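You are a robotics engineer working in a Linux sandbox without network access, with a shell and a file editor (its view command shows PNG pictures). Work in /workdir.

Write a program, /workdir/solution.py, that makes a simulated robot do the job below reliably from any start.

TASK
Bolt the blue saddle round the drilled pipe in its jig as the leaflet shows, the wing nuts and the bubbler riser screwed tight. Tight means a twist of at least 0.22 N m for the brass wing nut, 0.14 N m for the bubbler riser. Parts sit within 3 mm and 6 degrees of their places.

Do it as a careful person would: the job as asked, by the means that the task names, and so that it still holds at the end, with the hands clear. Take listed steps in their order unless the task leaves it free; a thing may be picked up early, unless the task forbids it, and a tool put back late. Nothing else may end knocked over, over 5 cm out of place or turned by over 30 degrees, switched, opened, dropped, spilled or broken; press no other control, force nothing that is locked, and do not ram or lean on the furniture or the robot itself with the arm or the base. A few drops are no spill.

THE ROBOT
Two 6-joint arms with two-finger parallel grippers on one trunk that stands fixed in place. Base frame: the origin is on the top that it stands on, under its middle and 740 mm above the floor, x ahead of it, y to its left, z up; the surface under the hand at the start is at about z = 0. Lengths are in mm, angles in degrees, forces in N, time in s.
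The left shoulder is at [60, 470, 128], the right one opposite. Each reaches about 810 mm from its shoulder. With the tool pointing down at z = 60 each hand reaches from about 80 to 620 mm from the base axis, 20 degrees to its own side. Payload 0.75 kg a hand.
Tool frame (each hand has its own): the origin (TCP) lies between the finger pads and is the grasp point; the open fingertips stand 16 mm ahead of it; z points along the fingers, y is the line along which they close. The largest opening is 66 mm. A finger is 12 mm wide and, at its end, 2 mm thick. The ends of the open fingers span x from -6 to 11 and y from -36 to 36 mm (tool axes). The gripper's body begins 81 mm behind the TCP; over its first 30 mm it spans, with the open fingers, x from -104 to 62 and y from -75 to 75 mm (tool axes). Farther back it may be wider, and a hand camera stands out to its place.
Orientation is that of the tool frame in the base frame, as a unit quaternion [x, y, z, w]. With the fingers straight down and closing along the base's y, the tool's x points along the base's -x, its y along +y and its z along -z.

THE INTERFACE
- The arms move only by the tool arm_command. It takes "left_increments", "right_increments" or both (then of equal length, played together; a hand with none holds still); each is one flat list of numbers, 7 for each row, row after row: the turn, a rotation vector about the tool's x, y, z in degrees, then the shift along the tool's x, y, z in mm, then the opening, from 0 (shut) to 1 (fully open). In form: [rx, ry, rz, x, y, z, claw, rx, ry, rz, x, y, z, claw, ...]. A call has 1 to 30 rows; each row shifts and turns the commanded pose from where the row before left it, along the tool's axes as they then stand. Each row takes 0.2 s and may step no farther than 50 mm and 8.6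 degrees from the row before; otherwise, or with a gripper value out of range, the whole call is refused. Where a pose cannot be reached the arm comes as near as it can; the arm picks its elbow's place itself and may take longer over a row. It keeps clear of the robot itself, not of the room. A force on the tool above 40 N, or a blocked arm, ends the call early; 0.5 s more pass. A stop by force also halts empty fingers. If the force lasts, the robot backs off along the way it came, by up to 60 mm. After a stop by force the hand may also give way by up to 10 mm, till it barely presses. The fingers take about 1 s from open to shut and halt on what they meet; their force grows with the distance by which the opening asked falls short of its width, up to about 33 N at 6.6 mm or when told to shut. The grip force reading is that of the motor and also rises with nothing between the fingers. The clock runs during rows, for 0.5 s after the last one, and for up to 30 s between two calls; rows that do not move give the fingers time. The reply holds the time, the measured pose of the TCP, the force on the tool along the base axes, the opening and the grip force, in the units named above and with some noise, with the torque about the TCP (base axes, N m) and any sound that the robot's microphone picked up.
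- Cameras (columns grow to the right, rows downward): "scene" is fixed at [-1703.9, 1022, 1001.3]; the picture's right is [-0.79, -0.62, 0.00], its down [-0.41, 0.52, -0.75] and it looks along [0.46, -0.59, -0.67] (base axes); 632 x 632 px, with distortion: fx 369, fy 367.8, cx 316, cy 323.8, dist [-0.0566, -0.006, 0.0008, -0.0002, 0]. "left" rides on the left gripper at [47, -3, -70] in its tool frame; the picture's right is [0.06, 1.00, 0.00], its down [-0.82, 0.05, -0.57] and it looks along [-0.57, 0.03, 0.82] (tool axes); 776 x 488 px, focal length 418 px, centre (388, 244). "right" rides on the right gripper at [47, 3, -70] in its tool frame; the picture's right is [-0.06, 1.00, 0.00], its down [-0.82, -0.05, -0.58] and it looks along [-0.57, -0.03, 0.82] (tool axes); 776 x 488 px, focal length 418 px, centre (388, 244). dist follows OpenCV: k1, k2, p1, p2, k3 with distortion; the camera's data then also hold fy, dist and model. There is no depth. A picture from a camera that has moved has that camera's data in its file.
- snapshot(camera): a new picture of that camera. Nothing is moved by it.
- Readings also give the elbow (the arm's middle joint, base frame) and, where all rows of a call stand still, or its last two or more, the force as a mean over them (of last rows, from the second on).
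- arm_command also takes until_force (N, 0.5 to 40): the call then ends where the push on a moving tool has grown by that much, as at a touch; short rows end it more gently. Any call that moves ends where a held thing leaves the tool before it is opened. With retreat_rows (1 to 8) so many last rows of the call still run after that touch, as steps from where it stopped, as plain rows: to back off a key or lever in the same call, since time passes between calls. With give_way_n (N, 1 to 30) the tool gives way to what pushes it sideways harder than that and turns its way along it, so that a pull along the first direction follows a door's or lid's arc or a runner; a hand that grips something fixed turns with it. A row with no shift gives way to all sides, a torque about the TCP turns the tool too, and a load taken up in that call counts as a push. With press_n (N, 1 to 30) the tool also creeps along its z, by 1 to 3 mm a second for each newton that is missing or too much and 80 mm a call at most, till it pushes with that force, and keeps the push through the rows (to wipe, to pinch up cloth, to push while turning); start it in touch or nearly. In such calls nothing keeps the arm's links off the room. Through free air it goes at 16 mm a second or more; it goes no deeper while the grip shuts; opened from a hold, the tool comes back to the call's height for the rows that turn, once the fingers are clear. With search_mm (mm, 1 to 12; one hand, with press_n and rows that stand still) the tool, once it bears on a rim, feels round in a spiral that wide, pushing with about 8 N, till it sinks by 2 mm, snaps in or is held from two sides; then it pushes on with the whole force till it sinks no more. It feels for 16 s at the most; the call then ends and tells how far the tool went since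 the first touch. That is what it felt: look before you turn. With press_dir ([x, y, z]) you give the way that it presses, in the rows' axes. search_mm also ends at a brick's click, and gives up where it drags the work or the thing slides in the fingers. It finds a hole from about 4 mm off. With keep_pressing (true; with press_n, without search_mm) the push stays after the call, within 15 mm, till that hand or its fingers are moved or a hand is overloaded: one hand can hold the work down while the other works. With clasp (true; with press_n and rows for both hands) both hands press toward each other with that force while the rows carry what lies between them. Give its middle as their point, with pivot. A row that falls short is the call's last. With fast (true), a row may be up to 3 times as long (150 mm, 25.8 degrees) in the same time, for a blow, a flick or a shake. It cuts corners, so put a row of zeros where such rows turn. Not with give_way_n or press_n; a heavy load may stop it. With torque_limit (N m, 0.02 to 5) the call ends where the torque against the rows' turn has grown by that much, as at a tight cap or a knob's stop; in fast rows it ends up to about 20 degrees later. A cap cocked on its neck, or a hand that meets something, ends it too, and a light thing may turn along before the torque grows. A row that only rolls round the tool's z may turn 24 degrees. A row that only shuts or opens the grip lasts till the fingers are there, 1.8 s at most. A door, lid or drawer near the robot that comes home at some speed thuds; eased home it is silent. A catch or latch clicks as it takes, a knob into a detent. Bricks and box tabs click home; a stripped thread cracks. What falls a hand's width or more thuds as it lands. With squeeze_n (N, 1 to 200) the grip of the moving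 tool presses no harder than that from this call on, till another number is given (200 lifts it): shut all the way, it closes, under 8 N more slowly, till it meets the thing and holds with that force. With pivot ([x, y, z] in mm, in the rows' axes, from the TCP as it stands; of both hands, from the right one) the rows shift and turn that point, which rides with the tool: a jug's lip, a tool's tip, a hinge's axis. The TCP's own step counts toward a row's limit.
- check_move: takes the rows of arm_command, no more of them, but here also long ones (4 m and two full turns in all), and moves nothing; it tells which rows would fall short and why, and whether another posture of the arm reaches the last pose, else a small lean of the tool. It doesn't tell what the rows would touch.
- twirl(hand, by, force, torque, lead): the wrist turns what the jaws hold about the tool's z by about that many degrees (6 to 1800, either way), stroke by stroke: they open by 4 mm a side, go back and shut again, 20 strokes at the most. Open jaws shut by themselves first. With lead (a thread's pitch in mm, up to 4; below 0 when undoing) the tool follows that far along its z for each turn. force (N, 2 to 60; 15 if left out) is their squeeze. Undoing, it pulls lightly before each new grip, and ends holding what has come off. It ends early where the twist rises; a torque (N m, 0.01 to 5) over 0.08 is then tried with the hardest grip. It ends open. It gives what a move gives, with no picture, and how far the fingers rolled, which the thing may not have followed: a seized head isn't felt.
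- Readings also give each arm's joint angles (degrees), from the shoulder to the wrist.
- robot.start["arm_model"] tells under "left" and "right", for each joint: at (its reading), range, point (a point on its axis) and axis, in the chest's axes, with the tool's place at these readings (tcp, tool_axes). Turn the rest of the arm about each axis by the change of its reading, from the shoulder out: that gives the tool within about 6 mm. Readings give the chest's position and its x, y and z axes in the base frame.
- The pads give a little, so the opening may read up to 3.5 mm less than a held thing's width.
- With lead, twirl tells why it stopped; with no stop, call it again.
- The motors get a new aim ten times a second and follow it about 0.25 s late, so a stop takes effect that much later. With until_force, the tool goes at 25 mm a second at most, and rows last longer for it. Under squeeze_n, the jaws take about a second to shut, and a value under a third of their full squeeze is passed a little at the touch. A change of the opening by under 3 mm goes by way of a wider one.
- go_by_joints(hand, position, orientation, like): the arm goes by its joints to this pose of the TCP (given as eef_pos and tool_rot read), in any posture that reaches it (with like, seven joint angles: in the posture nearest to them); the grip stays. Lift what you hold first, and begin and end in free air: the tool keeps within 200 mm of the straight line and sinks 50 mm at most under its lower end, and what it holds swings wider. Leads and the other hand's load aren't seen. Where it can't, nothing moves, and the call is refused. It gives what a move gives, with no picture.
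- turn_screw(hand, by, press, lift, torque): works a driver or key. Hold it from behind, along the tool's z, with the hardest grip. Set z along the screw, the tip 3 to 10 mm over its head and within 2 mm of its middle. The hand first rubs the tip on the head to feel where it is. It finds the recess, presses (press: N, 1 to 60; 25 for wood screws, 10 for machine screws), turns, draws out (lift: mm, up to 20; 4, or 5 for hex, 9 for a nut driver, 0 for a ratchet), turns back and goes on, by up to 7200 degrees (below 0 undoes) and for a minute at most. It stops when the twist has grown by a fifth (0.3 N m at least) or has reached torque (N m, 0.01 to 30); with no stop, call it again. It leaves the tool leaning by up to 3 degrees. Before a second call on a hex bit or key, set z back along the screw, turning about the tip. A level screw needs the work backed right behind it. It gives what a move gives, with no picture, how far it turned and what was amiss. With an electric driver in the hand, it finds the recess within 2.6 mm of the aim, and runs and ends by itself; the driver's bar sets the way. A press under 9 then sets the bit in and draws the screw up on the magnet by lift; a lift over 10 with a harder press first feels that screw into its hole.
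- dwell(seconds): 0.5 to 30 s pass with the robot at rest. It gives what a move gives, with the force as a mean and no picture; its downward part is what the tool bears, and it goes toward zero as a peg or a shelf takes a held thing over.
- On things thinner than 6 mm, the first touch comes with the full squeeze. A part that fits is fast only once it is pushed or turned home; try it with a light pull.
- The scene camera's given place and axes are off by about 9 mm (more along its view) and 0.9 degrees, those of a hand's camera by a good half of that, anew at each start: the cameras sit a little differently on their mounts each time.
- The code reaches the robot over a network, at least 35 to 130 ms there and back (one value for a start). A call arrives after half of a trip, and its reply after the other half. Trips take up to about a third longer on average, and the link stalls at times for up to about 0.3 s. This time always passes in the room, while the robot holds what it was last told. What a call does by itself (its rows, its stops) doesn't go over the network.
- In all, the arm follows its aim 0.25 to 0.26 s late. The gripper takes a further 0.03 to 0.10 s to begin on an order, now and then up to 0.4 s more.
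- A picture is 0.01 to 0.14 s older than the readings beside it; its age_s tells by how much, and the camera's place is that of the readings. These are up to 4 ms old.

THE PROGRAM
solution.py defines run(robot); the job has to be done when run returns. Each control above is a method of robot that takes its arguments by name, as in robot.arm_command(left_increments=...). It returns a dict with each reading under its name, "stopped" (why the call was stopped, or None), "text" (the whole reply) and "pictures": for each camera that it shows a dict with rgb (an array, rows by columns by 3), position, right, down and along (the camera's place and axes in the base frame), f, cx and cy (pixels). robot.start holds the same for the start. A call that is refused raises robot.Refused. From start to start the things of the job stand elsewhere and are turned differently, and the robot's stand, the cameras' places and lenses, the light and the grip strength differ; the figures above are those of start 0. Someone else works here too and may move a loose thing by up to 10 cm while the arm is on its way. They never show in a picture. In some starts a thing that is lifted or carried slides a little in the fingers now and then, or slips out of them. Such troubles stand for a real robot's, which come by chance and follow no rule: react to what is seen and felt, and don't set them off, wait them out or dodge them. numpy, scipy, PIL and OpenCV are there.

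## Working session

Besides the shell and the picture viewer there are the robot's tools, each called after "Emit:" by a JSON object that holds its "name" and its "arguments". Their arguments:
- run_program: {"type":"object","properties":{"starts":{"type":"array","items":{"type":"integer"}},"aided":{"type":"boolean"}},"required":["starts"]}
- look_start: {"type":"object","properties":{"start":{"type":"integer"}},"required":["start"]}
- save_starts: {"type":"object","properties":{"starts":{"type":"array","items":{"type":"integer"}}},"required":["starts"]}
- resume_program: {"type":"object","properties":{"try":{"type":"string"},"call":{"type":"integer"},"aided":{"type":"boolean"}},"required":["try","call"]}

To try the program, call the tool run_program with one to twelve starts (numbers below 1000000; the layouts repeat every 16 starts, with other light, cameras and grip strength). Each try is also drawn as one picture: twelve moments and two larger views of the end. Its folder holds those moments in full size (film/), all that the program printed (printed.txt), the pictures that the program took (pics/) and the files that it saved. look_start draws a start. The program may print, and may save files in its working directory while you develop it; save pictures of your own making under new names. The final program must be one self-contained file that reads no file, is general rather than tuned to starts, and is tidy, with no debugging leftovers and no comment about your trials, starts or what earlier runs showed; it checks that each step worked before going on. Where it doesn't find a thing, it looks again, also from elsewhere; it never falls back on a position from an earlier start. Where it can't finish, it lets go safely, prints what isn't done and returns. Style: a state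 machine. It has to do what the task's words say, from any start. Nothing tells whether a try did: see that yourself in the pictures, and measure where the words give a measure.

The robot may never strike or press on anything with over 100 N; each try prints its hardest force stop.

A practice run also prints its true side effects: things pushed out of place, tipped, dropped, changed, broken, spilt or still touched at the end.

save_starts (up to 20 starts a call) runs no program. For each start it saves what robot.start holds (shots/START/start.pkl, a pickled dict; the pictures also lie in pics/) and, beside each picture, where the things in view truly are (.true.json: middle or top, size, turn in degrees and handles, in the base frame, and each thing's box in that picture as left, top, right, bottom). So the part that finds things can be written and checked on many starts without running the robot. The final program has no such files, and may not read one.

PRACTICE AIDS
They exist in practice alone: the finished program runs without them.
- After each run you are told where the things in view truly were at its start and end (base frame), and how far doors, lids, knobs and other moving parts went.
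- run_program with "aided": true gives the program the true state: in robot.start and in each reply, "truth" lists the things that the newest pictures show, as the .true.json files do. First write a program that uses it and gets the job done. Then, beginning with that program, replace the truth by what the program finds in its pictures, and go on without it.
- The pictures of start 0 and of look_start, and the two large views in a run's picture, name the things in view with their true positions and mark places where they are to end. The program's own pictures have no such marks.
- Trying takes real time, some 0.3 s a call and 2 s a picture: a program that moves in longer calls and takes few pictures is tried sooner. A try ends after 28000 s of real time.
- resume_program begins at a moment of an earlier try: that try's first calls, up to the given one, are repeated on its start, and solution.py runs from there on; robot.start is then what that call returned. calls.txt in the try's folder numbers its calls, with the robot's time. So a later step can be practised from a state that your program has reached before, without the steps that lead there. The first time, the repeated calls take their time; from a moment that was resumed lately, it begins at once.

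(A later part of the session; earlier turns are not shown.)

```bash
cd /workdir && cat src/z_job.py
```

```text
# ---------------------------------------------------------------- the job, as a state machine

SURVEY = [(50, 190, 330, -8, 0), (80, 210, 310, 0, 0), (78, 340, 310, 0, 0), (60, 440, 310, 15, 0), (38, 380, 310, 0, 0),
          (40, 380, 310, 0, 90), (10, 380, 310, 0, 90), (-20, 320, 310, 0, 90), (-30, 200, 310, 0, 90),
          (25, 200, 310, 0, 40), (0, 300, 310, 0, -40), (-5, 440, 310, 15, -160), (50, 380, 310, 0, -160)]
TOUR = [(200, -110, 0, 0), (220, -60, 15, -10), (280, 10, 25, 15), (230, 45, -15, 0), (170, 80, -5, -20),
        (220, 110, 15, 0), (200, 170, 0, 10)]
BENCH = (40, 570, -670, 200)
PATIENCE = 16
PATIENCE = 7  #dbg
STOCK = {PIPES: 1, OUTLETS: 1, LOWERS: 1, RACKS: 1, RISERS: 1, GROMMETS: 1, NUTS: 2, BOLTS: 2, WASHERS: 2}


class Job:
    """Each state does its work and returns the next state."""

    def __init__(self, robot):
        self.robot, self.hand = robot, Hand(robot)
        self.steps = leaflet_steps()
        self.step = self.trouble = None
        self.setbacks, self.overview, self.last_seen = 0, [], {}
        self.pipe_is_true = self.disturbed = False

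    def run(self, state):
        while state:
            print('>>', state.__name__, self.step and self.step.kind.name, self.hand.arm.reply['time_s'])  #dbg
            try:
                state = state()
            except Trouble as trouble:
                print('TROUBLE', trouble)  #dbg
                self.trouble, self.setbacks = trouble, self.setbacks + 1
                if isinstance(trouble, Gone):
                    self.last_seen[trouble.thing.kind] = trouble.thing.middle
                state = self.recover if self.setbacks < PATIENCE else self.give_up

    def sweep(self):
        pictures = []
        for view in SURVEY:
            self.hand.move(radial(*view), claw=FULL_OPENING)
            pictures.append(self.hand.arm.look())
        self.overview = pictures[:]
        return pictures

    def take_in(self, pictures, kind, area=BENCH, fallen=False):
        """Add the things of a kind that are not known yet. Tells whether there were any."""
        things = self.hand.things
        missing = STOCK.get(kind, 1) - sum(thing.kind is kind for thing in things)
        found = search(pictures, kind, things, area, missing, fallen) if missing else []
        missing and print('  found', kind.name, [(six(t.pose), round(t.merit, 2)) for t in found])  #dbg
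        things += found
        return bool(found)

    # ---- states

    def park_left(self):
        """The left arm is not needed; it goes out of the way."""
        start, shoulder = self.robot.start, SHOULDER[:2] * [1, -1]
        at, axes = np.array(start["left_eef_pos"]), Rotation.from_quat(start["left_tool_rot"]).as_matrix()
        if at[1] < shoulder[1] - 70:
            rows = []
            for goal in (np.r_[shoulder + 380 * unit(at[:2] - shoulder), 290], np.r_[shoulder + [340, 0], 290]):
                count = int(norm(goal - at) / 45) + 1
                rows += [0, 0, 0, *((goal - at) @ axes / count).tolist(), 1] * count
                at = goal
            self.robot.arm_command(left_increments=rows)
        return self.survey

    def survey(self):
        """Calibrate at the jig, and find what stands on the bench."""
        hand = self.hand
        arm, calibration = hand.arm, hand.calibration
        del hand.things[2:]
        arm.resync()
        hand.move(raised(arm, arm.tool, 310 - arm.tool[2, 3]), claw=FULL_OPENING)
        pictures = self.sweep()
        calibration.see_fingers([pictures[0], pictures[9]])
        if not any(calibration.spot_jig(pictures[i], hand.jig.pose[:2, 3]) for i in (0, 9, 12, 1)):
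            raise Trouble("the jig is not to be seen")
        for picture in pictures:
            arm.register(picture)
            calibration.see_jig(picture)
        hand.move_jig()
        for picture in pictures:
            arm.register(picture)
        hand.things += [hand.jig, spot_leaflet(pictures, (530, -200)), spot_leaflet(pictures, (400, -880))]
        for view in TOUR:
            tool = viewpoint(apply(hand.jig.pose, [0, 0, 30]), *view)
            if np.isfinite(awkwardness(arm, tool, tool) + Space(hand.things).crowding(tool, FULL_OPENING)):
                hand.travel(tool)
                pictures.append(hand.look())
        for picture in pictures:
            arm.register(picture)
        print(calibration.x, [(six(t.pose), t.merit) for t in hand.things[3:]])  #dbg
        for kind in STOCK:
            self.take_in(pictures, kind)
        cradles = [Thing(CRADLE, pose(*t.pose[:2, 3], rz=yaw_of(t.pose)), CRADLES)
                   for t in hand.things if t.kind is PIPES and t.pose[2, 3] > 21]
        hand.things += cradles
        self.take_in(pictures, CRADLES)
        for kind in STOCK:
            self.take_in(pictures, kind, fallen=True)
        return self.choose

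    def choose(self):
        """Go on with the first step that is not done. Both wing nuts are started before they are run down in turns."""
        step = next((step for step in self.steps if not step.part), None)
        slack = [other for other in self.steps if other.part and not other.done]
        if slack and not (step and step.kind is slack[0].kind):
            step = max(slack, key=lambda other: other.height)
        checkpoint('choose ' + (step.kind.name if step else ''), self)  #dbg
        self.step = step
        if not step:
            return self.finish
        if self.setbacks >= PATIENCE:
            return self.give_up
        if self.disturbed:
            return self.review
        if not self.pipe_is_true and (step.kind is OUTLETS or step.part):
            return self.true_pipe
        return self.tighten if step.part else self.fetch

    def find(self):
        """Look for the step's part: first round the place where it was last, then all over the bench."""
        hand, kind = self.hand, self.step.kind
        if kind in self.last_seen:
            x, y = self.last_seen.pop(kind)[:2]
            if self.take_in(hand.look_at(np.array([x, y, 10]), 280, 3), kind, (x - 135, x + 135, y - 135, y + 135), True):
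                return self.fetch
        hand.travel(radial(*SURVEY[0]), FULL_OPENING)
        pictures = self.sweep()
        if self.take_in(pictures, kind) or self.take_in(pictures, kind, fallen=True):
            return self.fetch
        raise Trouble(f"no {kind.name} is to be seen")

    def fetch(self):
        """Take up a part for the step; if no grip can bring it straight to its seat, take it to set it down anew."""
        hand, step = self.hand, self.step
        loose = [thing for thing in hand.things if thing.kind is step.kind and thing.seat is None]
        if not loose or step.kind in self.last_seen:
            return self.find
        thing = min(loose, key=lambda thing: norm(thing.middle - apply(hand.jig.pose, step.seat[:3, 3])))
        arm, space, grips = hand.arm, Space(hand.others(thing)), thing.grips()
        grip = choose_grip(arm, space, thing, [grip for grip in grips if grip.straight or not step.pitch],
                           lambda grip: hand.choose_place(step, grip, grip.hold, space)[2])
        if grip:
            hand.pick(thing, grip)
            return self.fit
        spot = free_spot(self.overview, hand.others(thing))
        grip = choose_grip(arm, space, thing, grips, lambda grip: choose_rest(arm, space, step.kind, spot, grip, grip.hold)[1])
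        if not grip:
            raise hand.lose(thing, "can't be gripped where it lies")
        hand.pick(thing, grip)
        return self.set_down

    def set_down(self):
        """Leave the load on the table, where it is then found anew."""
        hand, part = self.hand, self.hand.load
        hand.set_down(free_spot(self.overview, hand.others()))
        hand.things.remove(part)
        self.last_seen[part.kind], self.setbacks = part.middle, self.setbacks + 1
        return self.choose

    def fit(self):
        """Put the load in its place. If it slips out right over it, it may well have dropped in."""
        hand, step, part = self.hand, self.step, self.hand.load
        self.pipe_is_true &= step.kind is RISERS
        try:
            hand.insert(step)
        except Gone:
            if norm((inv(hand.jig.pose) @ part.pose)[:2, 3] - step.aim()[:2, 3]) > 6:
                raise
            hand.things.append(part)
        lift = pose(z=step.release if step.pitch else 0, rz=yaw_of(inv(hand.jig.pose) @ part.pose))
        step.part, part.seat = part, pose(*step.aim()[:3, 3]) @ lift
        hand.move_jig()
        hand.let_go()
        return self.check

    def check(self):
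        """See that the part sits in its place, and how the parts sit on which later ones are centred."""
        hand, step, part = self.hand, self.step, self.step.part
        picture = hand.look()
        hand.inspect(step, picture)
        if not step.sits_well():
            step.part = part.seat = None
            raise Trouble(f"the {step.kind.name} sits badly")
        for base in {later.base for later in self.steps if later.base and later.base.part and not later.part} - {step}:
            hand.update(base, hand.measure(base, [picture]), 0.45)
        return self.choose

    def review(self):
        """Look again at the part that was laid in last, in case it has been disturbed."""
        fitted, self.disturbed = [step for step in self.steps if step.part], False
        if not fitted or fitted[-1].twist:
            return self.choose
        self.step = fitted[-1]
        return self.check

    def true_pipe(self):
        """The pipe rolls easily; its hole must be on top before it is covered and before it is clamped."""
        self.pipe_is_true = not self.hand.true_pipe(next(step for step in self.steps if step.kind is PIPES))
        if self.pipe_is_true:
            return self.choose
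        raise Trouble("the pipe had rolled")

    def tighten(self):
        hand, step = self.hand, self.step
        before = step.height
        (hand.wind_nut if step.kind is NUTS else hand.wind_riser)(step)
        if not step.tight and step.height < -5:
            raise Trouble(f"the {step.kind.name} does not get tight")
        if step.height < before - 0.8:
            for other in self.steps:
                other.tight &= other is step or other.kind is not step.kind
        return self.choose

    def recover(self):
        """Get the hand clear of things again after a trouble. A part that won't go in is set down and gripped anew."""
        hand, arm = self.hand, self.hand.arm
        self.disturbed |= bool(norm(arm.tool[:2, 3] - hand.jig.pose[:2, 3]) < 130)
        if not hand.load and arm.opening < FULL_OPENING - 3:
            arm.send([], min(arm.opening + 6, FULL_OPENING), hold=1)
        if arm.tool[2, 3] < 200:
            arm.move(raised(arm, arm.tool, 50), step=12)
        arm.resync()
        hand.confirm()
        return self.set_down if hand.load else self.choose if self.step else self.survey

    def give_up(self):
        """Let go safely and tell what is left."""
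        hand, arm = self.hand, self.hand.arm
        print("Not done:", ", ".join(step.kind.name for step in self.steps if not step.done), "-", self.trouble)
        try:
            if hand.load:
                hand.set_down(free_spot(self.overview, hand.others()))
        except Trouble as trouble:
            print("The part in the hand could not be set down with care:", trouble)
        arm.send([], min(arm.opening + 8, FULL_OPENING), hold=2)
        arm.move(raised(arm, arm.tool, 80), step=12)

    def finish(self):
        """Take the hand well away from the work."""
        self.hand.move(raised(self.hand.arm, self.hand.arm.tool, 80), claw=FULL_OPENING)
        print("Done: the saddle is bolted round the pipe; the wing nuts and the riser are tight.")


def run(robot):
    job = Job(robot)
    job.run(job.park_left)
```

```bash
cd /workdir && sed -n 1,420p src/k_hand.py
```

```text
# ---------------------------------------------------------------- handling things

HOPS = [(0, 0), (0, 0), (0.8, 0), (-0.8, 0), (0, 0.8), (0, -0.8), (1.4, 0), (-1.4, 0)]
WRIST_END = 160.0


class Gone(Trouble):
    """A part is not where it was thought to be."""

    def __init__(self, thing, reason):
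        super().__init__(f"the {thing.kind.name} {reason}")
        self.thing = thing


class Hand:
    """The arm with its eye, what it knows of the bench, and what it holds."""

    def __init__(self, robot):
        self.robot, self.arm = robot, Arm(robot)
        self.calibration = Calibration(self.arm)
        self.jig = Thing(JIG, pose(300, -200))
        self.things = [Thing(TURRET, pose(*SHOULDER[:2])), Thing(MAST, pose())]
        self.load = self.grip = self.hold = None

    def others(self, thing=None):
        return [other for other in self.things if other is not thing and other is not self.load]

    def lose(self, thing, reason):
        self.things.remove(thing)
        return Gone(thing, reason)

    # ---- moving and looking

    def confirm(self, went=True):
        """After a move: the arm was not stopped, and the load is still between the fingers."""
        if self.load:
            self.load.pose = self.arm.tool @ self.hold
            if self.arm.opening < max(0.5 * self.grip.width - 1.5, 0.8):
                load, self.load = self.load, None
                raise self.lose(load, "is not in the hand")
        if not went:
            raise Trouble("the arm was stopped")

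    def travel(self, goal, claw=None):
        arm = self.arm
        solids = hand_solids(round(max(claw or 0, arm.opening))) + ([self.load.mesh.box.moved(self.hold)] if self.load else [])
        self.confirm(arm.follow(route(arm, Space(self.others()), goal, solids), claw, fast=True))
        arm.resync(arm.command)
        self.confirm()

    def move(self, *goals, **how):
        self.confirm(self.arm.move(*goals, **how))

    def look(self):
        """A picture; where it shows the jig, it also keeps the calibration fresh."""
        picture = self.arm.look()
        self.confirm()
        if norm(picture.camera[:2, 3] - self.jig.pose[:2, 3]) < 170:
            screens = [t.body(picture) for t in self.things if t.kind and norm(t.middle - self.jig.pose[:3, 3]) < 220]
            self.calibration.see_jig(picture, screens)
            self.move_jig()
        return picture

    def look_at(self, point, distance, count):
        """Pictures of a point from several sides."""
        azimuth = np.degrees(np.arctan2(*(point[:2] - SHOULDER[:2])[::-1]))
        space, pictures = Space(self.others()), []
        for spin in (0, 70, -70, 140, -140, 35, -35):
            tools = [pose(*point, rz=azimuth) @ pose(ry=-pitch) @ viewpoint((0, 0, 0), distance, spin)
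                     for pitch in range(-10, 41, 10)]
            tool, cost = cheapest(tools, lambda t: awkwardness(self.arm, t, t), lambda t: space.crowding(t, FULL_OPENING))
            if len(pictures) < count and cost < 15:
                self.travel(tool, FULL_OPENING)
                pictures.append(self.look())
        return pictures

    def move_jig(self):
        """What is fitted goes with the jig."""
        self.jig.pose = self.calibration.jig
        for thing in self.things:
            if thing.seat is not None:
                thing.pose = self.jig.pose @ thing.seat

    # ---- taking and leaving

    def pick(self, thing, grip):
        """Take a thing up. Where there is room, the fingers come wide open, so that it is well seen."""
        arm, space, pictures = self.arm, Space(self.others(thing)), []
        roomy = all(space.crowding(thing.pose @ grip.tool @ pose(z=-back), claw) < 8 for back, claw in ((35, 66), (16, 55)))
        self.travel(thing.pose @ grip.tool @ pose(z=-HOVER), FULL_OPENING if roomy else grip.opening)
        for back, claw in ((16, max(grip.opening, 45 * roomy)), (2, grip.opening)):
            pictures.append(self.look())
            lean = 1 if lean_of(thing.pose) < 1.5 else 4
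            seen = refine(pictures, thing, (3, 3, 1, lean, lean, 8), self.others(thing), (8, 6, 4, 2.5, 1.5, 1, 1))
            print('  pick', back, roomy, round(seen.merit, 2), seen.last.round(2), gap(seen.pose, thing.pose))  #dbg
            if seen.merit < 0.4 or seen.last < 0.25:
                raise self.lose(thing, "is not where it was")
            thing.pose = seen.pose
            self.move(thing.pose @ grip.tool @ pose(z=-back), claw=claw, step=15)
        arm.line_up(grip.pad, apply(thing.pose, grip.point), 0, 0.9 if thing.kind.size < 30 else 1.5, 0.8, 8)
        if space.gaps(pose(z=-2.4) @ thing.pose @ grip.tool, hand_solids(grip.width)[:2]).min() < 0.5:
            arm.sink(2, grip.pad)
        print('  settled', gap(arm.tool, thing.pose @ grip.tool))  #dbg
        arm.send([], 0, hold=2)
        print('  shut', arm.opening, arm.reply['right_finger_force'], gap(arm.tool, thing.pose @ grip.tool))  #dbg
        hold = inv(arm.tool) @ thing.pose @ grip.tool @ grip.hold
        overhung = self.jig.distance(thing.middle) < 5 and thing.middle[2] < POST_TOP - 5
        self.load, self.grip, self.hold = thing, grip, pose(y=-apply(hold, grip.point)[1]) @ hold
        self.confirm()
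        self.move(arm.tool @ pose(z=-40) if overhung else pose(z=30) @ arm.tool, step=10)
        self.see_load(self.look(), (1.5, 0.3, 0.4, 1.5 + abs(grip.angles[3]) / 4, 3, 5))

    def see_load(self, picture, sigmas=(0.25, 0.2, 1.5, 1, 3, 3)):
        """Measure how the load sits between the fingers; it may have slid or swung."""
        kind, pad = self.load.kind, pose(*self.grip.pad)

        def fitted(hold, sigmas):
            return refine([picture], Thing(kind.mesh, picture.tool @ hold, kind), sigmas, (), (6, 4, 2.5, 1.5, 1, 1),
                          picture.tool @ pad)

        seen, to_camera = fitted(self.hold, sigmas), inv(self.arm.mount)
        if seen.merit < 0.5:
            shifts = grid(about(9, 0.7), [0], about(9, 0.7)) @ to_camera[:3, :3].T
            ranking = []
            for angle in about(36, 6):
                swung = to_camera @ pad @ pose(ry=angle) @ inv(pad) @ self.hold
                ranking.append(Outline(picture, kind.mesh, swung, spacing=6).search([swung], shifts, 4))
            ranking.sort(key=lambda entry: -entry[1])
            other = max((fitted(self.arm.mount @ slid, (1.5, 0.3, 1.5, 1.5, 4, 5)) for slid, _ in ranking[:2]), key=lambda t: t.merit)
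            print('  slid?', round(seen.merit, 2), round(other.merit, 2), gap(inv(picture.tool) @ other.pose, self.hold))  #dbg
            seen = other if other.merit > seen.merit + 0.08 else seen
        print('  load', round(seen.merit, 2), self.arm.opening, gap(inv(picture.tool) @ seen.pose, self.hold))  #dbg
        if seen.merit > 0.35:
            self.hold, self.load.pose = inv(picture.tool) @ seen.pose, seen.pose

    def let_go(self):
        """Open a little, draw back along the fingers, and open fully."""
        arm = self.arm
        self.load = None
        arm.send([], min(self.grip.width + 7, FULL_OPENING), hold=2)
        self.move(arm.tool @ pose(z=-25), step=8)
        self.move(raised(arm, arm.tool, 25), claw=FULL_OPENING, step=10, hold=1)

    def set_down(self, spot):
        """Leave the load on a free spot of the table, as nearly upright as the grip allows."""
        def goal():
            place = choose_rest(self.arm, Space(self.others()), self.load.kind, spot, self.grip, self.hold)[0]
            if place is None:
                raise Trouble(f"the {self.load.kind.name} can't be set down as it is held")
            print('  rest', six(place), lean_of(place))  #dbg
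            return place

        place, before = goal(), self.hold
        self.travel(pose(z=25) @ place @ inv(self.hold))
        self.see_load(self.look())
        if norm(gap(self.hold, before)) > 5:
            place = goal()
            self.travel(pose(z=25) @ place @ inv(self.hold))
        self.move(pose(z=4) @ place @ inv(self.hold), step=8)
        self.move(pose(z=-TOUCH) @ place @ inv(self.hold), step=2, learn=False)
        self.let_go()

    # ---- fitting a part

    def measure(self, step, pictures, place=None, loosen=1.0):
        """The step's part, fitted to the pictures. The outlet rocks, so it is not trusted to hide what lies on it."""
        part = step.part
        place = part.pose if place is None else place
        screens = [t for t in self.things if t is not part and (t.kind is not OUTLETS or part.kind is BOLTS)]
        return refine(pictures, Thing(part.mesh, place, part.kind), loosen * step.play, screens,
                      (8, 6, 4, 2.5, 1.5, 1, 1), place @ pose(*part.kind.middle))

    def update(self, step, seen, least):
        """Take over a measurement of a fitted part if it is good enough, and tell whether it was."""
        print('  seated', step.kind.name, round(seen.merit, 2), round(seen.support, 2), gap(seen.pose, step.part.pose), six(inv(self.jig.pose) @ seen.pose), truth(step.kind.name.split()[-1]))  #dbg
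        if seen.merit > least:
            step.part.pose, step.part.seat = seen.pose, inv(self.jig.pose) @ seen.pose
        return seen.merit > least

    def inspect(self, step, picture):
        """Measure how the step's part sits; unless the picture shows that all is well, look from other sides too."""
        if self.update(step, self.measure(step, [picture]), 0.45) and step.sits_well():
            return
        part = step.part
        pictures = [picture, *self.look_at(part.middle, 170, 2)]
        place = turned_to_hole(pictures, part).pose if part.kind is PIPES else part.pose
        guesses = [pose(z=z) @ place for z in np.linspace(0, step.entry - step.height, 4)]
        if not self.update(step, max((self.measure(step, pictures, g, 3) for g in guesses), key=lambda t: t.merit), 0.3):
            step.part = None
            raise self.lose(part, "is not in its place")

    def choose_place(self, step, grip, hold, space):
        """The pose at which a part that is held so is best let go, its height over the seat, and the cost."""
        for extra in range(4):
            release = max(step.release, 0) + extra if extra else step.release
            seat = pose(z=max(release, 0)) @ self.jig.pose @ step.aim()
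            goals = step.kind.twins(seat)
            if step.pitch:
                goals = [tool @ hold for tool in helix(self.arm, seat, hold, np.arange(-WRIST_END, 0, 15), 0)]
            goal, cost = choose_goal(self.arm, space, goals, grip, hold,
                                     lambda goal: bool(step.pitch) * (self.arm.joints(goal @ inv(hold))[5] + WRIST_END) / 30)
            if goal is not None:
                break
        return goal, release, cost + 0.4 * extra

    def choose_seat(self, step):
        """The seat in the jig's frame, turned as suits the load, and the height at which the fingers must let go."""
        goal, release, _ = self.choose_place(step, self.grip, self.hold, Space(self.others()))
        if goal is None:
            raise Trouble(f"the {step.kind.name} can't be fitted as it is held")
        return pose(z=-max(release, 0)) @ inv(self.jig.pose) @ goal, release

    def over(self, seat, height):
        """The tool pose with the load at a height over a seat."""
        return pose(z=height) @ self.jig.pose @ seat @ inv(self.hold)

    def height_over(self, seat):
        return (self.arm.tool @ self.hold)[2, 3] - seat[2, 3]

    def insert(self, step):
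        """Bring the load over its seat and feel it in, trying a little to each side where it sticks."""
        seat, release = self.choose_seat(step)
        self.travel(self.over(seat, step.entry + 30))
        picture = self.look()
        self.see_load(picture)
        if step.base:
            self.update(step.base, self.measure(step.base, [picture]), 0.45)
        seat, release = self.choose_seat(step)
        if norm(gap(self.over(seat, 0), self.arm.tool)[3:]) > 12:
            self.travel(self.over(seat, step.entry + 30))
        gates = list(step.gates)
        for hop in HOPS:
            while gates and (self.pass_gate(seat, *gates[0], hop, release) or step.pitch):
                gates, hop = gates[1:], (0, 0)
            if not gates:
                if self.start_thread(step, self.load.pose) if step.pitch else self.lower_home(step, seat, release):
                    return
                gates, (seat, release) = list(step.gates), self.choose_seat(step)
        raise Trouble(f"the {step.kind.name} does not go in")

    def pass_gate(self, seat, entry, base, hop, release):
        """Centre the load just over a gate and lower it. Tells whether it went through."""
        arm = self.arm
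        self.move(self.over(seat, entry + 5), step=8)
        self.see_load(self.look())
        self.move(self.over(seat, entry + 2.5), step=8)
        point, shift = self.hold[:3, 3], np.clip(base.mouth() - seat[:2, 3], -1.2, 1.2) if base else 0
        arm.line_up(point, apply(self.jig.pose, seat[:3, 3] + [*np.add(shift, hop), entry]), 2, 0.4)
        self.confirm()
        print('  gate', entry, hop, shift, 'jig', self.calibration.support, gap(arm.tool @ self.hold, self.jig.pose @ seat))  #dbg
        for depth in (3.5, 4.5):
            self.confirm(arm.sink(self.height_over(seat) - max(entry - depth, release), point))
            print('      at', gap(arm.tool @ self.hold, self.jig.pose @ seat), arm.reply['right_wrist_force'])  #dbg
            if self.height_over(seat) < max(entry - 2.5, release + 1.2):
                return True
        return False

    def lower_home(self, step, seat, release):
        """Lower the load the rest of the way. Tells whether it got there."""
        for level in np.arange(release + 4, self.height_over(seat) - 3, 6)[::-1]:
            self.move(self.over(seat, level), step=2, learn=False)
            print('      at', gap(self.arm.tool @ self.hold, self.jig.pose @ seat), self.arm.reply['right_wrist_force'])  #dbg
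            if self.height_over(seat) > level + 5:
                return False
        for _ in range(2):
            if self.height_over(seat) > max(release, 0) + 1.2:
                self.confirm(self.arm.sink(self.height_over(seat) - release, self.hold[:3, 3]))
                print('      at', gap(self.arm.tool @ self.hold, self.jig.pose @ seat), self.arm.reply['right_wrist_force'])  #dbg
        self.see_load(self.look())
        return self.height_over(seat) < max(release, 0) + 3 and lean_of(self.load.pose) < 8 + 2 * step.play[3]

    def true_pipe(self, step):
        """If the pipe has rolled, roll it back by its free end. Tells whether it had to."""
        arm, pipe, space = self.arm, step.part, Space(self.others(step.part))
        axes = self.jig.pose @ step.seat
        grips = [Grip(Handle((x, 0, 0), 2 * PIPE_RADIUS, (4,)), 4, yaw) for x in (-57, 57) for yaw in ALONG]
        grip = cheapest(grips, lambda g: arm.strain(axes @ g.tool) + space.crowding(axes @ g.tool, g.opening))[0]
        if not grip:
            raise Trouble("the pipe's ends can't be reached")
        tool = axes @ grip.tool
        self.travel(viewpoint(apply(axes, grip.point), 150, yaw_of(tool @ DOWN)), FULL_OPENING)
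        picture = self.look()
        seen = refine([picture], Thing(PIPE, axes, PIPES), (1, 1, 0.5, 0.01, 0.5, 0.5), self.others(pipe), centre=axes)
        roll = roll_by_print(picture, seen.pose)
        print('  roll', roll, round(seen.merit, 2), truth('pipe'))  #dbg
        if roll is None or abs(roll) < 3:
            return False
        self.travel(tool @ pose(z=-HOVER))
        self.move(tool, claw=grip.opening, step=12)
        arm.send([], 0, hold=2)
        self.move(axes @ pose(rx=-roll) @ inv(axes) @ arm.tool, swing=2, learn=False)
        self.grip = grip
        self.let_go()
        pipe.seat = pose(rz=yaw_of(pipe.seat) - yaw_of(step.seat)) @ step.seat
        return True

    # ---- threads

    def drive(self, step, axis, hold, height, end, torque, fast=False):
        """Turn a part inward, until the wrist stands at end or the torque is met. Tells whether it went all the way."""
        start = self.arm.q[5]
        wrists = steps_to(start, end, 24 if fast else 8.2)
        poses = helix(self.arm, axis, hold, wrists, height - step.pitch * (wrists - start) / 360)
        went = self.arm.follow(poses, learn=False, torque_limit=torque, fast=fast)
        print('    drive', went, round(height, 1), round(self.arm.q[5], 1), self.arm.reply['right_wrist_torque'], self.arm.reply['right_wrist_force'], gap(self.arm.tool @ hold, axis)[:3], self.arm.opening, truth(step.kind.name))  #dbg
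        self.confirm(went or "torque" in str(self.arm.reply["stopped"]))
        return went

    def start_thread(self, step, place):
        """Grip the part anew as it stands on its thread, press it on and give it a turn. If it binds, turn it back."""
        arm, axis = self.arm, self.jig.pose @ step.aim()
        self.grip = Grip(step.handle, step.handle.depths[0])
        self.hold, before = self.grip.hold, arm.q[5]
        wrist = arm.joints(frame(axis[:3, 3], pose(rz=yaw_of(place))) @ self.grip.tool)[5]
        wrist = before + wrap(wrist - before, step.kind.period or 1)
        arm.send([], self.grip.width + 5, hold=1)
        self.move(helix(arm, axis, self.hold, [wrist], step.release)[0], step=3, swing=4)
        arm.send([], 0, hold=1)
        print('    regrip', arm.opening, gap(arm.tool @ self.hold, axis), truth(step.kind.name))  #dbg
        if self.drive(step, axis, self.hold, step.release - 3.5, WRIST_END, 0.15):
            return True
        wrists = steps_to(arm.q[5], -WRIST_END - 5, 16)
        self.confirm(arm.follow(helix(arm, axis, self.hold, wrists, np.linspace(0, 2, len(wrists)) + step.release),
                                learn=False, fast=True))
        return False

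    def twist_home(self, step, axis, hold, height):
        """Turn on by small steps until the wrist bears well over the twist that is asked. Tells whether it did."""
        arm = self.arm
        for wrist in np.arange(arm.q[5] + 4, WRIST_END + 10, 4):
            self.confirm(arm.follow(helix(arm, axis, hold, [wrist], height), hold=2, learn=False))
            print('    twist', round(wrist, 1), round(arm.q[5], 1), arm.reply['right_wrist_torque'], arm.opening, arm.reply['right_finger_force'])  #dbg
            if arm.reply["right_wrist_torque"][2] > 1.5 * step.twist + 0.1:
                return True
        return False

    def wind_nut(self, step):
        """Push a wing nut round by some half turns, with the fingers as a fork between its wings."""
        arm, nut = self.arm, step.part
        fork, gap_width, play, lift, end = inv(pose(z=14.5) @ DOWN @ pose(-3, 0, -FINGERTIP)), 16, 43, 13, 125

        def over(wrists, heights):
            return helix(arm, self.jig.pose @ step.aim(), fork, wrists, heights)

        def between_wings():
            return wrap(arm.joints(pose(*nut.pose[:3, 3], rz=yaw_of(nut.pose)) @ inv(fork))[5] + 75, 180) - 75

        expected = step.height
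        self.travel(over([between_wings()], expected + 24)[0], 34)
        self.inspect(step, self.look())
        height, start = step.height, between_wings()
        self.move(over([start], height + lift + 2)[0], claw=gap_width, hold=1)
        if height > max(expected + 2, step.release - 1.5):
            self.start_thread(step, nut.pose)
            nut.seat = inv(self.jig.pose) @ arm.tool @ self.hold
            self.let_go()
            raise Trouble("the wing nut had not taken its thread")
        way_in = []
        for _ in range(int(np.clip(round(2 * height / step.pitch), 2, 5))):
            self.confirm(arm.follow(way_in + over(start, height + np.array([5, 0])), learn=False, fast=True))
            if (arm.tool @ fork)[2, 3] > step.seat[2, 3] + height + 5:
                raise Trouble("the fingers did not get between the wings")
            axis = self.jig.pose @ step.aim()
            step.tight = (not self.drive(step, axis, fork, height, end, step.twist, fast=height > 2)
                          and self.twist_home(step, axis, fork, height - 0.5))
            wrist = arm.q[5]
            height -= step.pitch * (wrist - play - start) / 360
            nut.seat = inv(self.jig.pose) @ over([wrist - play], height)[0] @ fork
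            self.move_jig()
            way_out = over(wrist - np.array([20, 30, 35, 35]), height + np.array([0, 7, lift, lift]))
            if wrist < end - 5 or step.tight:
                arm.follow(way_out[:1], gap_width + 3, learn=False)
                break
            start = wrist - play - 180
            way_in = way_out + over([*steps_to(wrist - 35, start, 24), start], height + lift)
        self.confirm(arm.follow(way_out + [pose(z=12) @ way_out[-1]], learn=False, fast=True))

    def wind_riser(self, step):
        """Screw the riser in by its head, gripping it anew for each turn."""
        arm, grip = self.arm, Grip(step.handle, step.handle.depths[0])
        hold = grip.hold

        def over(wrists, heights):
            return helix(arm, self.jig.pose @ step.aim(), hold, wrists, heights)

        self.travel(over([-WRIST_END], step.height + HOVER)[0], FULL_OPENING)
        self.inspect(step, self.look())
        height = step.height
        self.move(over([-WRIST_END], height)[0], claw=grip.opening, step=12)
        for _ in range(int(np.clip(round(height / step.pitch) + 2, 2, 4))):
            arm.send([], 0, hold=1)
            axis = self.jig.pose @ step.aim()
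            step.tight = (not self.drive(step, axis, hold, height - 1, WRIST_END, step.twist, fast=height > 6)
                          and self.twist_home(step, axis, hold, height - 1.5))
            height -= step.pitch * (arm.q[5] + WRIST_END) / 360
            step.part.seat[2, 3] = step.seat[2, 3] + height
            arm.send([], grip.opening, hold=1)
            if step.tight:
                break
            self.confirm(arm.follow(over(steps_to(arm.q[5], -WRIST_END, 24), height), learn=False, fast=True))
        self.move_jig()
        self.move(pose(z=HOVER) @ arm.tool, step=12)
        arm.resync()
```

```bash
cd /workdir && cat src/h_kinds.py src/j_room.py
```

```text
# ---------------------------------------------------------------- kinds of things

PALE, BLACK, WOOD, BRASS = (0.0, 0.0, 0.085), (-0.04, -0.02, 0.08), (0.15, -0.3, 0.12), (0.1, -0.58, 0.2)
ORANGE, GREEN, BLUE = (0.65, -0.42, 0.24), (-0.52, -0.45, 0.19), (-0.4, 0.48, 0.25)
UP = np.array([0.0, 0.0, 1.0])


class Grip:
    """The pads close on a handle of a part; the fingertips reach past its middle by depth.

    tool is the hand's pose in the part's frame as it comes, and hold the part's pose in the hand's frame afterwards:
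    a part that is taken askew comes square between the pads.
    """

    def __init__(self, handle, depth, yaw=0, tilt=0, roll=0, skew=0):
        self.handle, self.point, self.width, self.angles = handle, handle.point, handle.width, (yaw, tilt, roll, skew)
        self.cost = handle.cost + 1.5 * handle.depths.index(depth) + abs(skew) / 5
        self.straight = np.hypot(tilt, roll) < 35 and not handle.cost
        self.pad = np.array([PAD_X, 0, FINGERTIP - depth])
        self.opening = min(self.width + (12 if handle.cost < 4 else 8), FULL_OPENING)
        outer, inner = pose(*self.point, rz=yaw) @ pose(rx=roll), pose(ry=tilt) @ DOWN @ pose(*-self.pad)
        self.tool, self.hold = outer @ pose(rx=skew) @ inner, inv(outer @ inner)


class Handle:
    """A place where a part can be gripped. With no yaws it is round."""

    def __init__(self, point, width, depths, yaws=None, rolls=(0,), tilts=range(-48, 49, 12), skews=(0,), cost=0.0):
        self.point, self.width, self.depths = np.array(point, float), width, depths
        self.yaws, self.rolls, self.tilts, self.skews, self.cost = yaws, rolls, tilts, skews, cost

    def grips(self, place, topples):
        """The grips from above, with the part at a place."""
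        upright, level = lean_of(place) < 10, np.degrees(np.arctan2(place[2, 1], place[2, 0]))
        yaws = self.yaws or np.arange(0, 360, 15) + (0 if upright else level)
        tilts = range(-180, 180, 6) if topples and not upright else self.tilts
        angles = grid(yaws, tilts, self.rolls, self.skews)
        turns = Rotation.from_euler("ZXY", np.c_[angles[:, 0], angles[:, 2] + angles[:, 3], angles[:, 1]], degrees=True)
        return [Grip(self, depth, *row) for row in angles[turns.apply(UP) @ place[2, :3] > 0.5] for depth in self.depths]


class Kind:
    """How to know a thing: its shape, its hues by height, the turn after which it looks the same,
    the radius of the blob that it makes, and the heights at which it may stand."""

    def __init__(self, name, mesh, hues, period, radius, heights=(0.0,), handles=(), topples=True):
        self.name, self.mesh, self.hues, self.period, self.radius = name, mesh, hues, period, radius
        self.heights, self.handles, self.topples = heights, handles, topples
        self.middle = (mesh.points.min(0) + mesh.points.max(0)) / 2
        self.size = norm(mesh.points - self.middle).max()

    def yaws(self, period):
        count = max(int(np.ceil(np.radians(period) * self.size / 5)), 1)
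        return np.arange(count) * period / count

    def twins(self, place):
        """The poses in which it looks the same."""
        return [place @ pose(rz=yaw) for yaw in range(0, 360, self.period or 15)]

    @cached_property
    def faces(self):
        """The normals of its hull, each divided by that face's distance from the centre of weight."""
        planes = ConvexHull(self.mesh.points - self.mesh.cloud.mean(0)).equations
        return planes[:, :3] / -planes[:, 3:]

    def settled(self, ups):
        """For each direction of it that points up as it is let go on the table, the one that does in the end."""
        for _ in range(12):
            ups = -unit(self.faces[(ups @ self.faces.T).argmin(1)])
        return ups

    def grounded(self, attitude):
        """Its pose on the table, with its middle over the origin."""
        return frame([*-attitude[:2, :3] @ self.middle, -(self.mesh.points @ attitude[2, :3]).min()], attitude)

    @cached_property
    def upright(self):
        """Its poses when it stands as it should."""
        return [pose(z=z, rz=yaw) for z in self.heights for yaw in self.yaws(self.period)]

    @cached_property
    def fallen(self):
        """Its poses when it lies in some other way."""
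        rests, twins = [UP], np.array(self.twins(np.eye(4)))[:, :3, :3]
        for up in self.settled(unit(grid(*[about(1, 0.25) + 0.01] * 3))) if self.topples else ():
            if angle_between((twins @ up)[:, None], np.array(rests)).min() > 14:
                rests.append(up)
        return [pose(rz=yaw) @ self.grounded(pose(0, 0, 0, *swing_to(up, UP))) for up in rests[1:] for yaw in self.yaws(360)]


ACROSS, ALONG = (-90, 90), (0, 180)
BOLTS = Kind("bolt", BOLT, {8: PALE}, 60, 7, handles=[
    Handle((0, 0, 24), 8, (7,)), Handle((0, 0, 20), 8, (3.5, 2, 0.5), cost=2),
    Handle((0, 0, 12), 8, (3.5, 2), cost=5), Handle((0, 0, 2.6), 14, (4, 2), cost=6)])
LOWERS = Kind("lower saddle half", LOWER, {15: BLUE}, 180, 45, handles=[
    Handle((0, 0, 3.5), 48, (2,), ACROSS), Handle((0, 0, 0.5), 23.5, (2, 0), ALONG, cost=1),
    *(Handle((0, y, 17), 48, (6, 1), ACROSS, cost=4) for y in (-42, -21, 21, 42)),
    *(Handle((x, 0, 3.4), 6.8, (6,), ALONG, ACROSS, cost=1) for x in (-17, 17)),
    *(Handle((x, y, 17.4), 4.6, (6,), ALONG, ACROSS, cost=8) for x in (-17, 17) for y in (-32, 32))])
PIPES = Kind("pipe", PIPE, {25: PALE}, 180, 90, (PIPE_RADIUS, 25.0), topples=False, handles=[
    Handle((x, 0, 0), 2 * PIPE_RADIUS, (4.5,), ALONG, range(-180, 180, 12), cost=abs(x) / 3) for x in (0, -20, 20, -42, 42)])
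GROMMETS = Kind("grommet", GROMMET, {13: ORANGE}, 0, 9, (0.0, 8.0), handles=[
    Handle((0, 0, 17.5), 14, (4.5, 2.5, 0.5)), Handle((0, 0, 3.5), 11, (2.5, 0.5), cost=3),
    Handle((0, 0, 9.6), 22, (4, 1.5), cost=7), Handle((0, 0, 10.6), 21.2, (2,), range(0, 360, 30), ACROSS, cost=9)])
OUTLETS = Kind("saddle outlet", OUTLET, {12: BLUE}, 180, 45, handles=[
    Handle((0, 0, 37), 29, (8,), ALONG), Handle((0, 0, 37), 29, (8, 4), cost=1),
    *(Handle((0, y, 4), 48, (6, 1), ACROSS, cost=6) for y in (-42, -21, 21, 42)),
    *(Handle((x, y, 2.3), 4.6, (6,), ALONG, ACROSS, cost=8) for x in (-17, 17) for y in (-32, 32))])
WASHERS = Kind("washer", WASHER, {1: PALE, 17: PALE}, 0, 9, (0.0, 16.0), topples=False, handles=[
    Handle((0, 0, 0.9), 20, (5.5, 3.5, 2, 0.5, -0.7), tilts=(0, 12, 24, 36))])
NUTS = Kind("wing nut", NUT, {10: BRASS}, 180, 9, handles=[
    Handle((0, 0, 6), 14.5, (3, 0.5), ALONG, skews=(0, -12, 12, -24, 24)), Handle((0, 0, 19), 34.5, (4, 2, 0), ACROSS, cost=2),
    Handle((0, 0, 6.3), 12.7, (0.5, -2), ALONG, ACROSS, skews=(0, -15, 15), cost=9),
    Handle((0, 0, -0.5), 16.3, (3, 1), (-120, -90, -60, 60, 90, 120), cost=9),
    *(Handle((x, 0, 19), 8.5, (3, 1), ACROSS, cost=12) for x in (-13, 13))])
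RISERS = Kind("bubbler riser", RISER, {15: BLACK, 78: GREEN}, 0, 12, handles=[
    Handle((0, 0, 72), 26.3, (8, 5)), *(Handle((0, 0, z), 21, (7, 4), cost=4) for z in (48, 20))])
RACKS = Kind("washer board", RACK, {8: WOOD}, 360, 70, topples=False)
CRADLES = Kind("pipe rest", CRADLE, {10: WOOD}, 180, 90, topples=False)


class Thing:
    """Something on the bench. A part that is fitted also has a seat: its pose in the jig's frame."""

    def __init__(self, mesh, place, kind=None, merit=1.0):
        self.mesh, self.pose, self.kind, self.merit = mesh, place, kind, merit
        self.seat = None

    @property
    def middle(self):
        return apply(self.pose, self.kind.middle)

    def distance(self, points):
        """How far points lie outside its box."""
        planes = self.mesh.box.planes
        return (apply(inv(self.pose), points) @ planes[:, :3].T + planes[:, 3]).max(-1)

    def body(self, picture):
        return self.mesh, picture.view @ self.pose

    def grips(self):
        return [grip for handle in self.kind.handles for grip in handle.grips(self.pose, self.kind.topples)]


# ---------------------------------------------------------------- the leaflet's steps

class Step:
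    """A part and its seat in the jig's frame.

    On its way down the part passes gates: heights over its seat at which it must be centred, on the seat or on the
    part of an earlier step. It is let go at the height release, and then has some play along and about its axes.
    A part with a thread has its pitch, the twist that makes it tight, and the handle by which it is turned.
    """

    def __init__(self, kind, seat, gates, release, play, pitch=0.0, twist=0.0, handle=None):
        self.kind, self.seat, self.gates, self.release, self.play = kind, seat, gates, release, np.array(play)
        self.entry, self.base = gates[0]
        self.pitch, self.twist, self.handle = pitch, twist, handle
        self.part, self.tight = None, False

    @property
    def height(self):
        return self.part.seat[2, 3] - self.seat[2, 3]

    @property
    def done(self):
        return bool(self.part) and (self.tight or not self.twist)

    def mouth(self):
        """Where its part, as it truly sits, takes the next one: at its top, or at the grommet's flange."""
        return apply(self.part.seat, (9.6 if self.kind is GROMMETS else self.kind.mesh.points[:, 2].max()) * UP)[:2]

    def aim(self):
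        """The seat, centred on the part that it is entered on."""
        return frame([*self.base.mouth(), self.seat[2, 3]], self.seat) if self.base else self.seat

    def sits_well(self):
        seat = self.part.seat
        centred = self.kind is not GROMMETS or norm(self.mouth() - self.base.mouth()) < 1.6
        return (centred and norm(seat[:2, 3] - self.aim()[:2, 3]) < 3.5 and self.height < max(self.release, 0) + 3
                and lean_of(seat) < 4 + 2 * self.play[3])


def leaflet_steps():
    sides = (POST_X, -POST_X)
    bolts = [Step(BOLTS, pose(x, 0, POST_TOP - 5), [(5, None)], -2, (0.7, 0.7, 0.3, 1.5, 1.5, 10)) for x in sides]
    lower = Step(LOWERS, pose(z=25.5, rz=90), [(25.6, None)], -1, (1, 1, 1, 1.5, 1.5, 1.5))
    pipe = Step(PIPES, pose(z=47.6, rz=90), [(20, None)], 2, (1, 0.5, 0.7, 4, 0.5, 0.5))
    grommet = Step(GROMMETS, pose(z=55.8), [(8.5, pipe), (2.5, pipe)], 0.5, (1, 1, 1, 5, 5, 1))
    outlet = Step(OUTLETS, pose(z=49.3, rz=90), [(16.9, None), (7, grommet)], 0.7, (1, 1, 1, 3, 1, 1))
    washers = [Step(WASHERS, pose(x, 0, 54.4), [(11.8, bolt)], 4, (0.7, 0.7, 2, 5, 5, 1)) for x, bolt in zip(sides, bolts)]
    nuts = [Step(NUTS, pose(x, 0, 56.2), [(10, bolt)], 7, (0.7, 0.7, 1.5, 1.5, 1.5, 12), 1.25, 0.22,
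                 Handle((0, 0, 10), 14.5, (3,))) for x, bolt in zip(sides, bolts)]
    riser = Step(RISERS, pose(z=82.6), [(10.8, outlet)], 6, (1, 1, 1.5, 1.5, 1.5, 1), 1.81, 0.14, RISERS.handles[0])
    return [*bolts, lower, pipe, grommet, outlet, *washers, *nuts, riser]
# ---------------------------------------------------------------- keeping clear of things

CRUISE, HOVER, TOUCH = 100.0, 50.0, 1.5


class Space:
    """The room that some things and the table leave free. The table may be touched."""

    def __init__(self, things):
        self.points = np.concatenate([apply(thing.pose, thing.mesh.cloud) for thing in things]).astype(np.float32).T.copy()

    def gaps(self, tool, solids):
        """For each solid that rides with the tool, its distance from the nearest thing or the table, 20 at most."""
        view, out = inv(tool).astype(np.float32), []
        points = view[:3, :3] @ self.points + view[:3, 3:]
        points = points.compress((np.abs(points[:2]) < 150).all(0), 1)
        for solid in solids:
            near = points.compress(((points > solid.bounds[0] - 20) & (points < solid.bounds[1] + 20)).all(0), 1)
            out.append(min((solid.planes[:, :3] @ near + solid.planes[:, 3:]).max(0).min(initial=20),
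                           (solid.rings @ tool[2, :3]).min() + tool[2, 3] + TOUCH))
        return np.array(out)

    def crowding(self, tool, opening):
        """A cost that grows as the hand nears things. The blades of the fingers may come closest."""
        gaps = self.gaps(tool, hand_solids(opening))
        blades, rest = gaps[:2].min(), gaps[2:].min()
        if blades < 0.3 or rest < 5:
            return np.inf
        return (max(4 - blades, 0) / 2) ** 2 + (max(18 - rest, 0) / 6) ** 2


def raised(arm, tool, height):
    """The pose lifted by height, and drawn in as far as the arm's reach then demands."""
    inward = unit(SHOULDER[:2] - tool[:2, 3])
    for drawn in np.arange(0, 200, 10) if height > 0 else ():
        lifted = pose(*drawn * inward, height) @ tool
        if arm.strain(lifted) < 4:
            return lifted
    return tool


def route(arm, space, goal, solids):
    """The lowest way to a pose that passes well clear of all things."""
    start = arm.tool
    corners = np.concatenate([solid.rings.reshape(-1, 3) for solid in solids])
    floor = CRUISE if norm(goal[:2, 3] - start[:2, 3]) > 60 else 0
    best = (-np.inf, None)
    for level in np.arange(floor, 290, 20):
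        ends = [raised(arm, t, level - apply(t, corners)[:, 2].min()) for t in (start, goal)]
        across = arm.arc(*ends, 42, 7.5)
        least = min(space.gaps(t, solids).min() for t in [ends[0], *across])
        if least > best[0]:
            best = least, arm.path(start, ends[0], 30, 7.5) + across + across[-1:] + arm.path(ends[1], goal, 25, 7.5)
        if least > 18:
            break
    if best[0] < 3:
        raise Trouble("there is no free way")
    return best[1]


def helix(arm, axis, hold, wrists, heights):
    """Tool poses that keep a held part on an upright axis, for some angles of the wrist and heights of the part."""
    zero = arm.joints(axis @ inv(hold))[5]
    return [axis @ pose(z=z, rz=zero - wrist) @ inv(hold) for wrist, z in np.broadcast(wrists, heights)]


# ---------------------------------------------------------------- choosing grips

def awkwardness(arm, tool, back):
    """How badly a pose suits the arm, and the pose from which it is approached."""
    lean = lean_of(tool @ DOWN)
    return arm.strain(tool) + 0.5 * arm.strain(back) + (lean / 22) ** 2 if lean < 65 else np.inf


def choose_grip(arm, space, thing, grips, leaving):
    """The grip, if any, that best suits the place where a thing is and the cost of leaving it elsewhere."""
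    itself = Space([thing])

    def reach(grip):
        tool = thing.pose @ grip.tool
        return grip.cost + awkwardness(arm, tool, tool @ pose(z=-HOVER))

    def room(grip):
        tool = thing.pose @ grip.tool
        return np.inf if itself.gaps(tool, hand_solids(grip.width + 3)).min() < 0.2 else space.crowding(tool, grip.opening)

    def way(grip):
        return sum(space.crowding(thing.pose @ grip.tool @ pose(z=-back), grip.opening) for back in (20, HOVER))

    def key(grip):
        yaw, tilt, roll, _ = grip.angles
        return grip.handle, grip.pad[2], yaw % (thing.kind.period or 15), tilt, roll

    alike = {key(grip): grip for grip in grips}
    leave = cache(lambda k: leaving(alike[k]))
    grip, cost = cheapest(grips, reach, room, way, lambda grip: leave(key(grip)))
    print('  grip', thing.kind.name, round(cost, 1), grip and (grip.point, grip.pad, grip.angles))  #dbg
    return grip


def choose_goal(arm, space, goals, grip, hold, penalty=lambda goal: 0):
    """Of some poses for a held part, the one at which the hand best lets go, and its cost."""
    return cheapest(goals, penalty, lambda goal: awkwardness(arm, goal @ inv(hold), pose(z=HOVER) @ goal @ inv(hold)),
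                    lambda goal: space.crowding(pose(z=0.5) @ goal @ inv(hold), grip.width + 6))


LEANS = np.array([pose(rx=roll) @ pose(ry=tilt) @ DOWN for roll, tilt in grid(about(48, 12), about(60, 6))])


def choose_rest(arm, space, kind, spot, grip, hold):
    """The pose at which to let go of a part on the table so that it settles most nearly upright, and its cost."""
    attitudes = LEANS @ hold
    ups = attitudes[:, 2, :3]
    rests = kind.settled(ups)
    falls = angle_between(ups, rests)
    costs = angle_between(rests, UP) / 3 + (falls / 10) ** 2 + (angle_between(LEANS[:, :3, 2], -UP) / 22) ** 2
    corners = apply(inv(hold), np.concatenate([solid.rings.reshape(-1, 3) for solid in hand_solids(grip.width + 6)[2:]]))
    clear = (ups @ corners.T).min(1) > (ups @ kind.mesh.points.T).min(1) + 4
    sure = angle_between(kind.settled(unit(ups + 0.4 * (ups - rests))), rests) < 10
    penalties, goals = {}, []
    for i in sorted(np.flatnonzero(clear & sure), key=lambda i: costs[i])[:3]:
        place = kind.grounded(attitudes[i] @ pose(0, 0, 0, *unit(swing_to(rests[i], ups[i])) * min(falls[i], 3)))
        for yaw in range(0, 360, 45):
            goals.append(pose(*spot, rz=yaw) @ place)
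            penalties[id(goals[-1])] = costs[i]
    return choose_goal(arm, space, goals, grip, hold, lambda goal: penalties[id(goal)])
```

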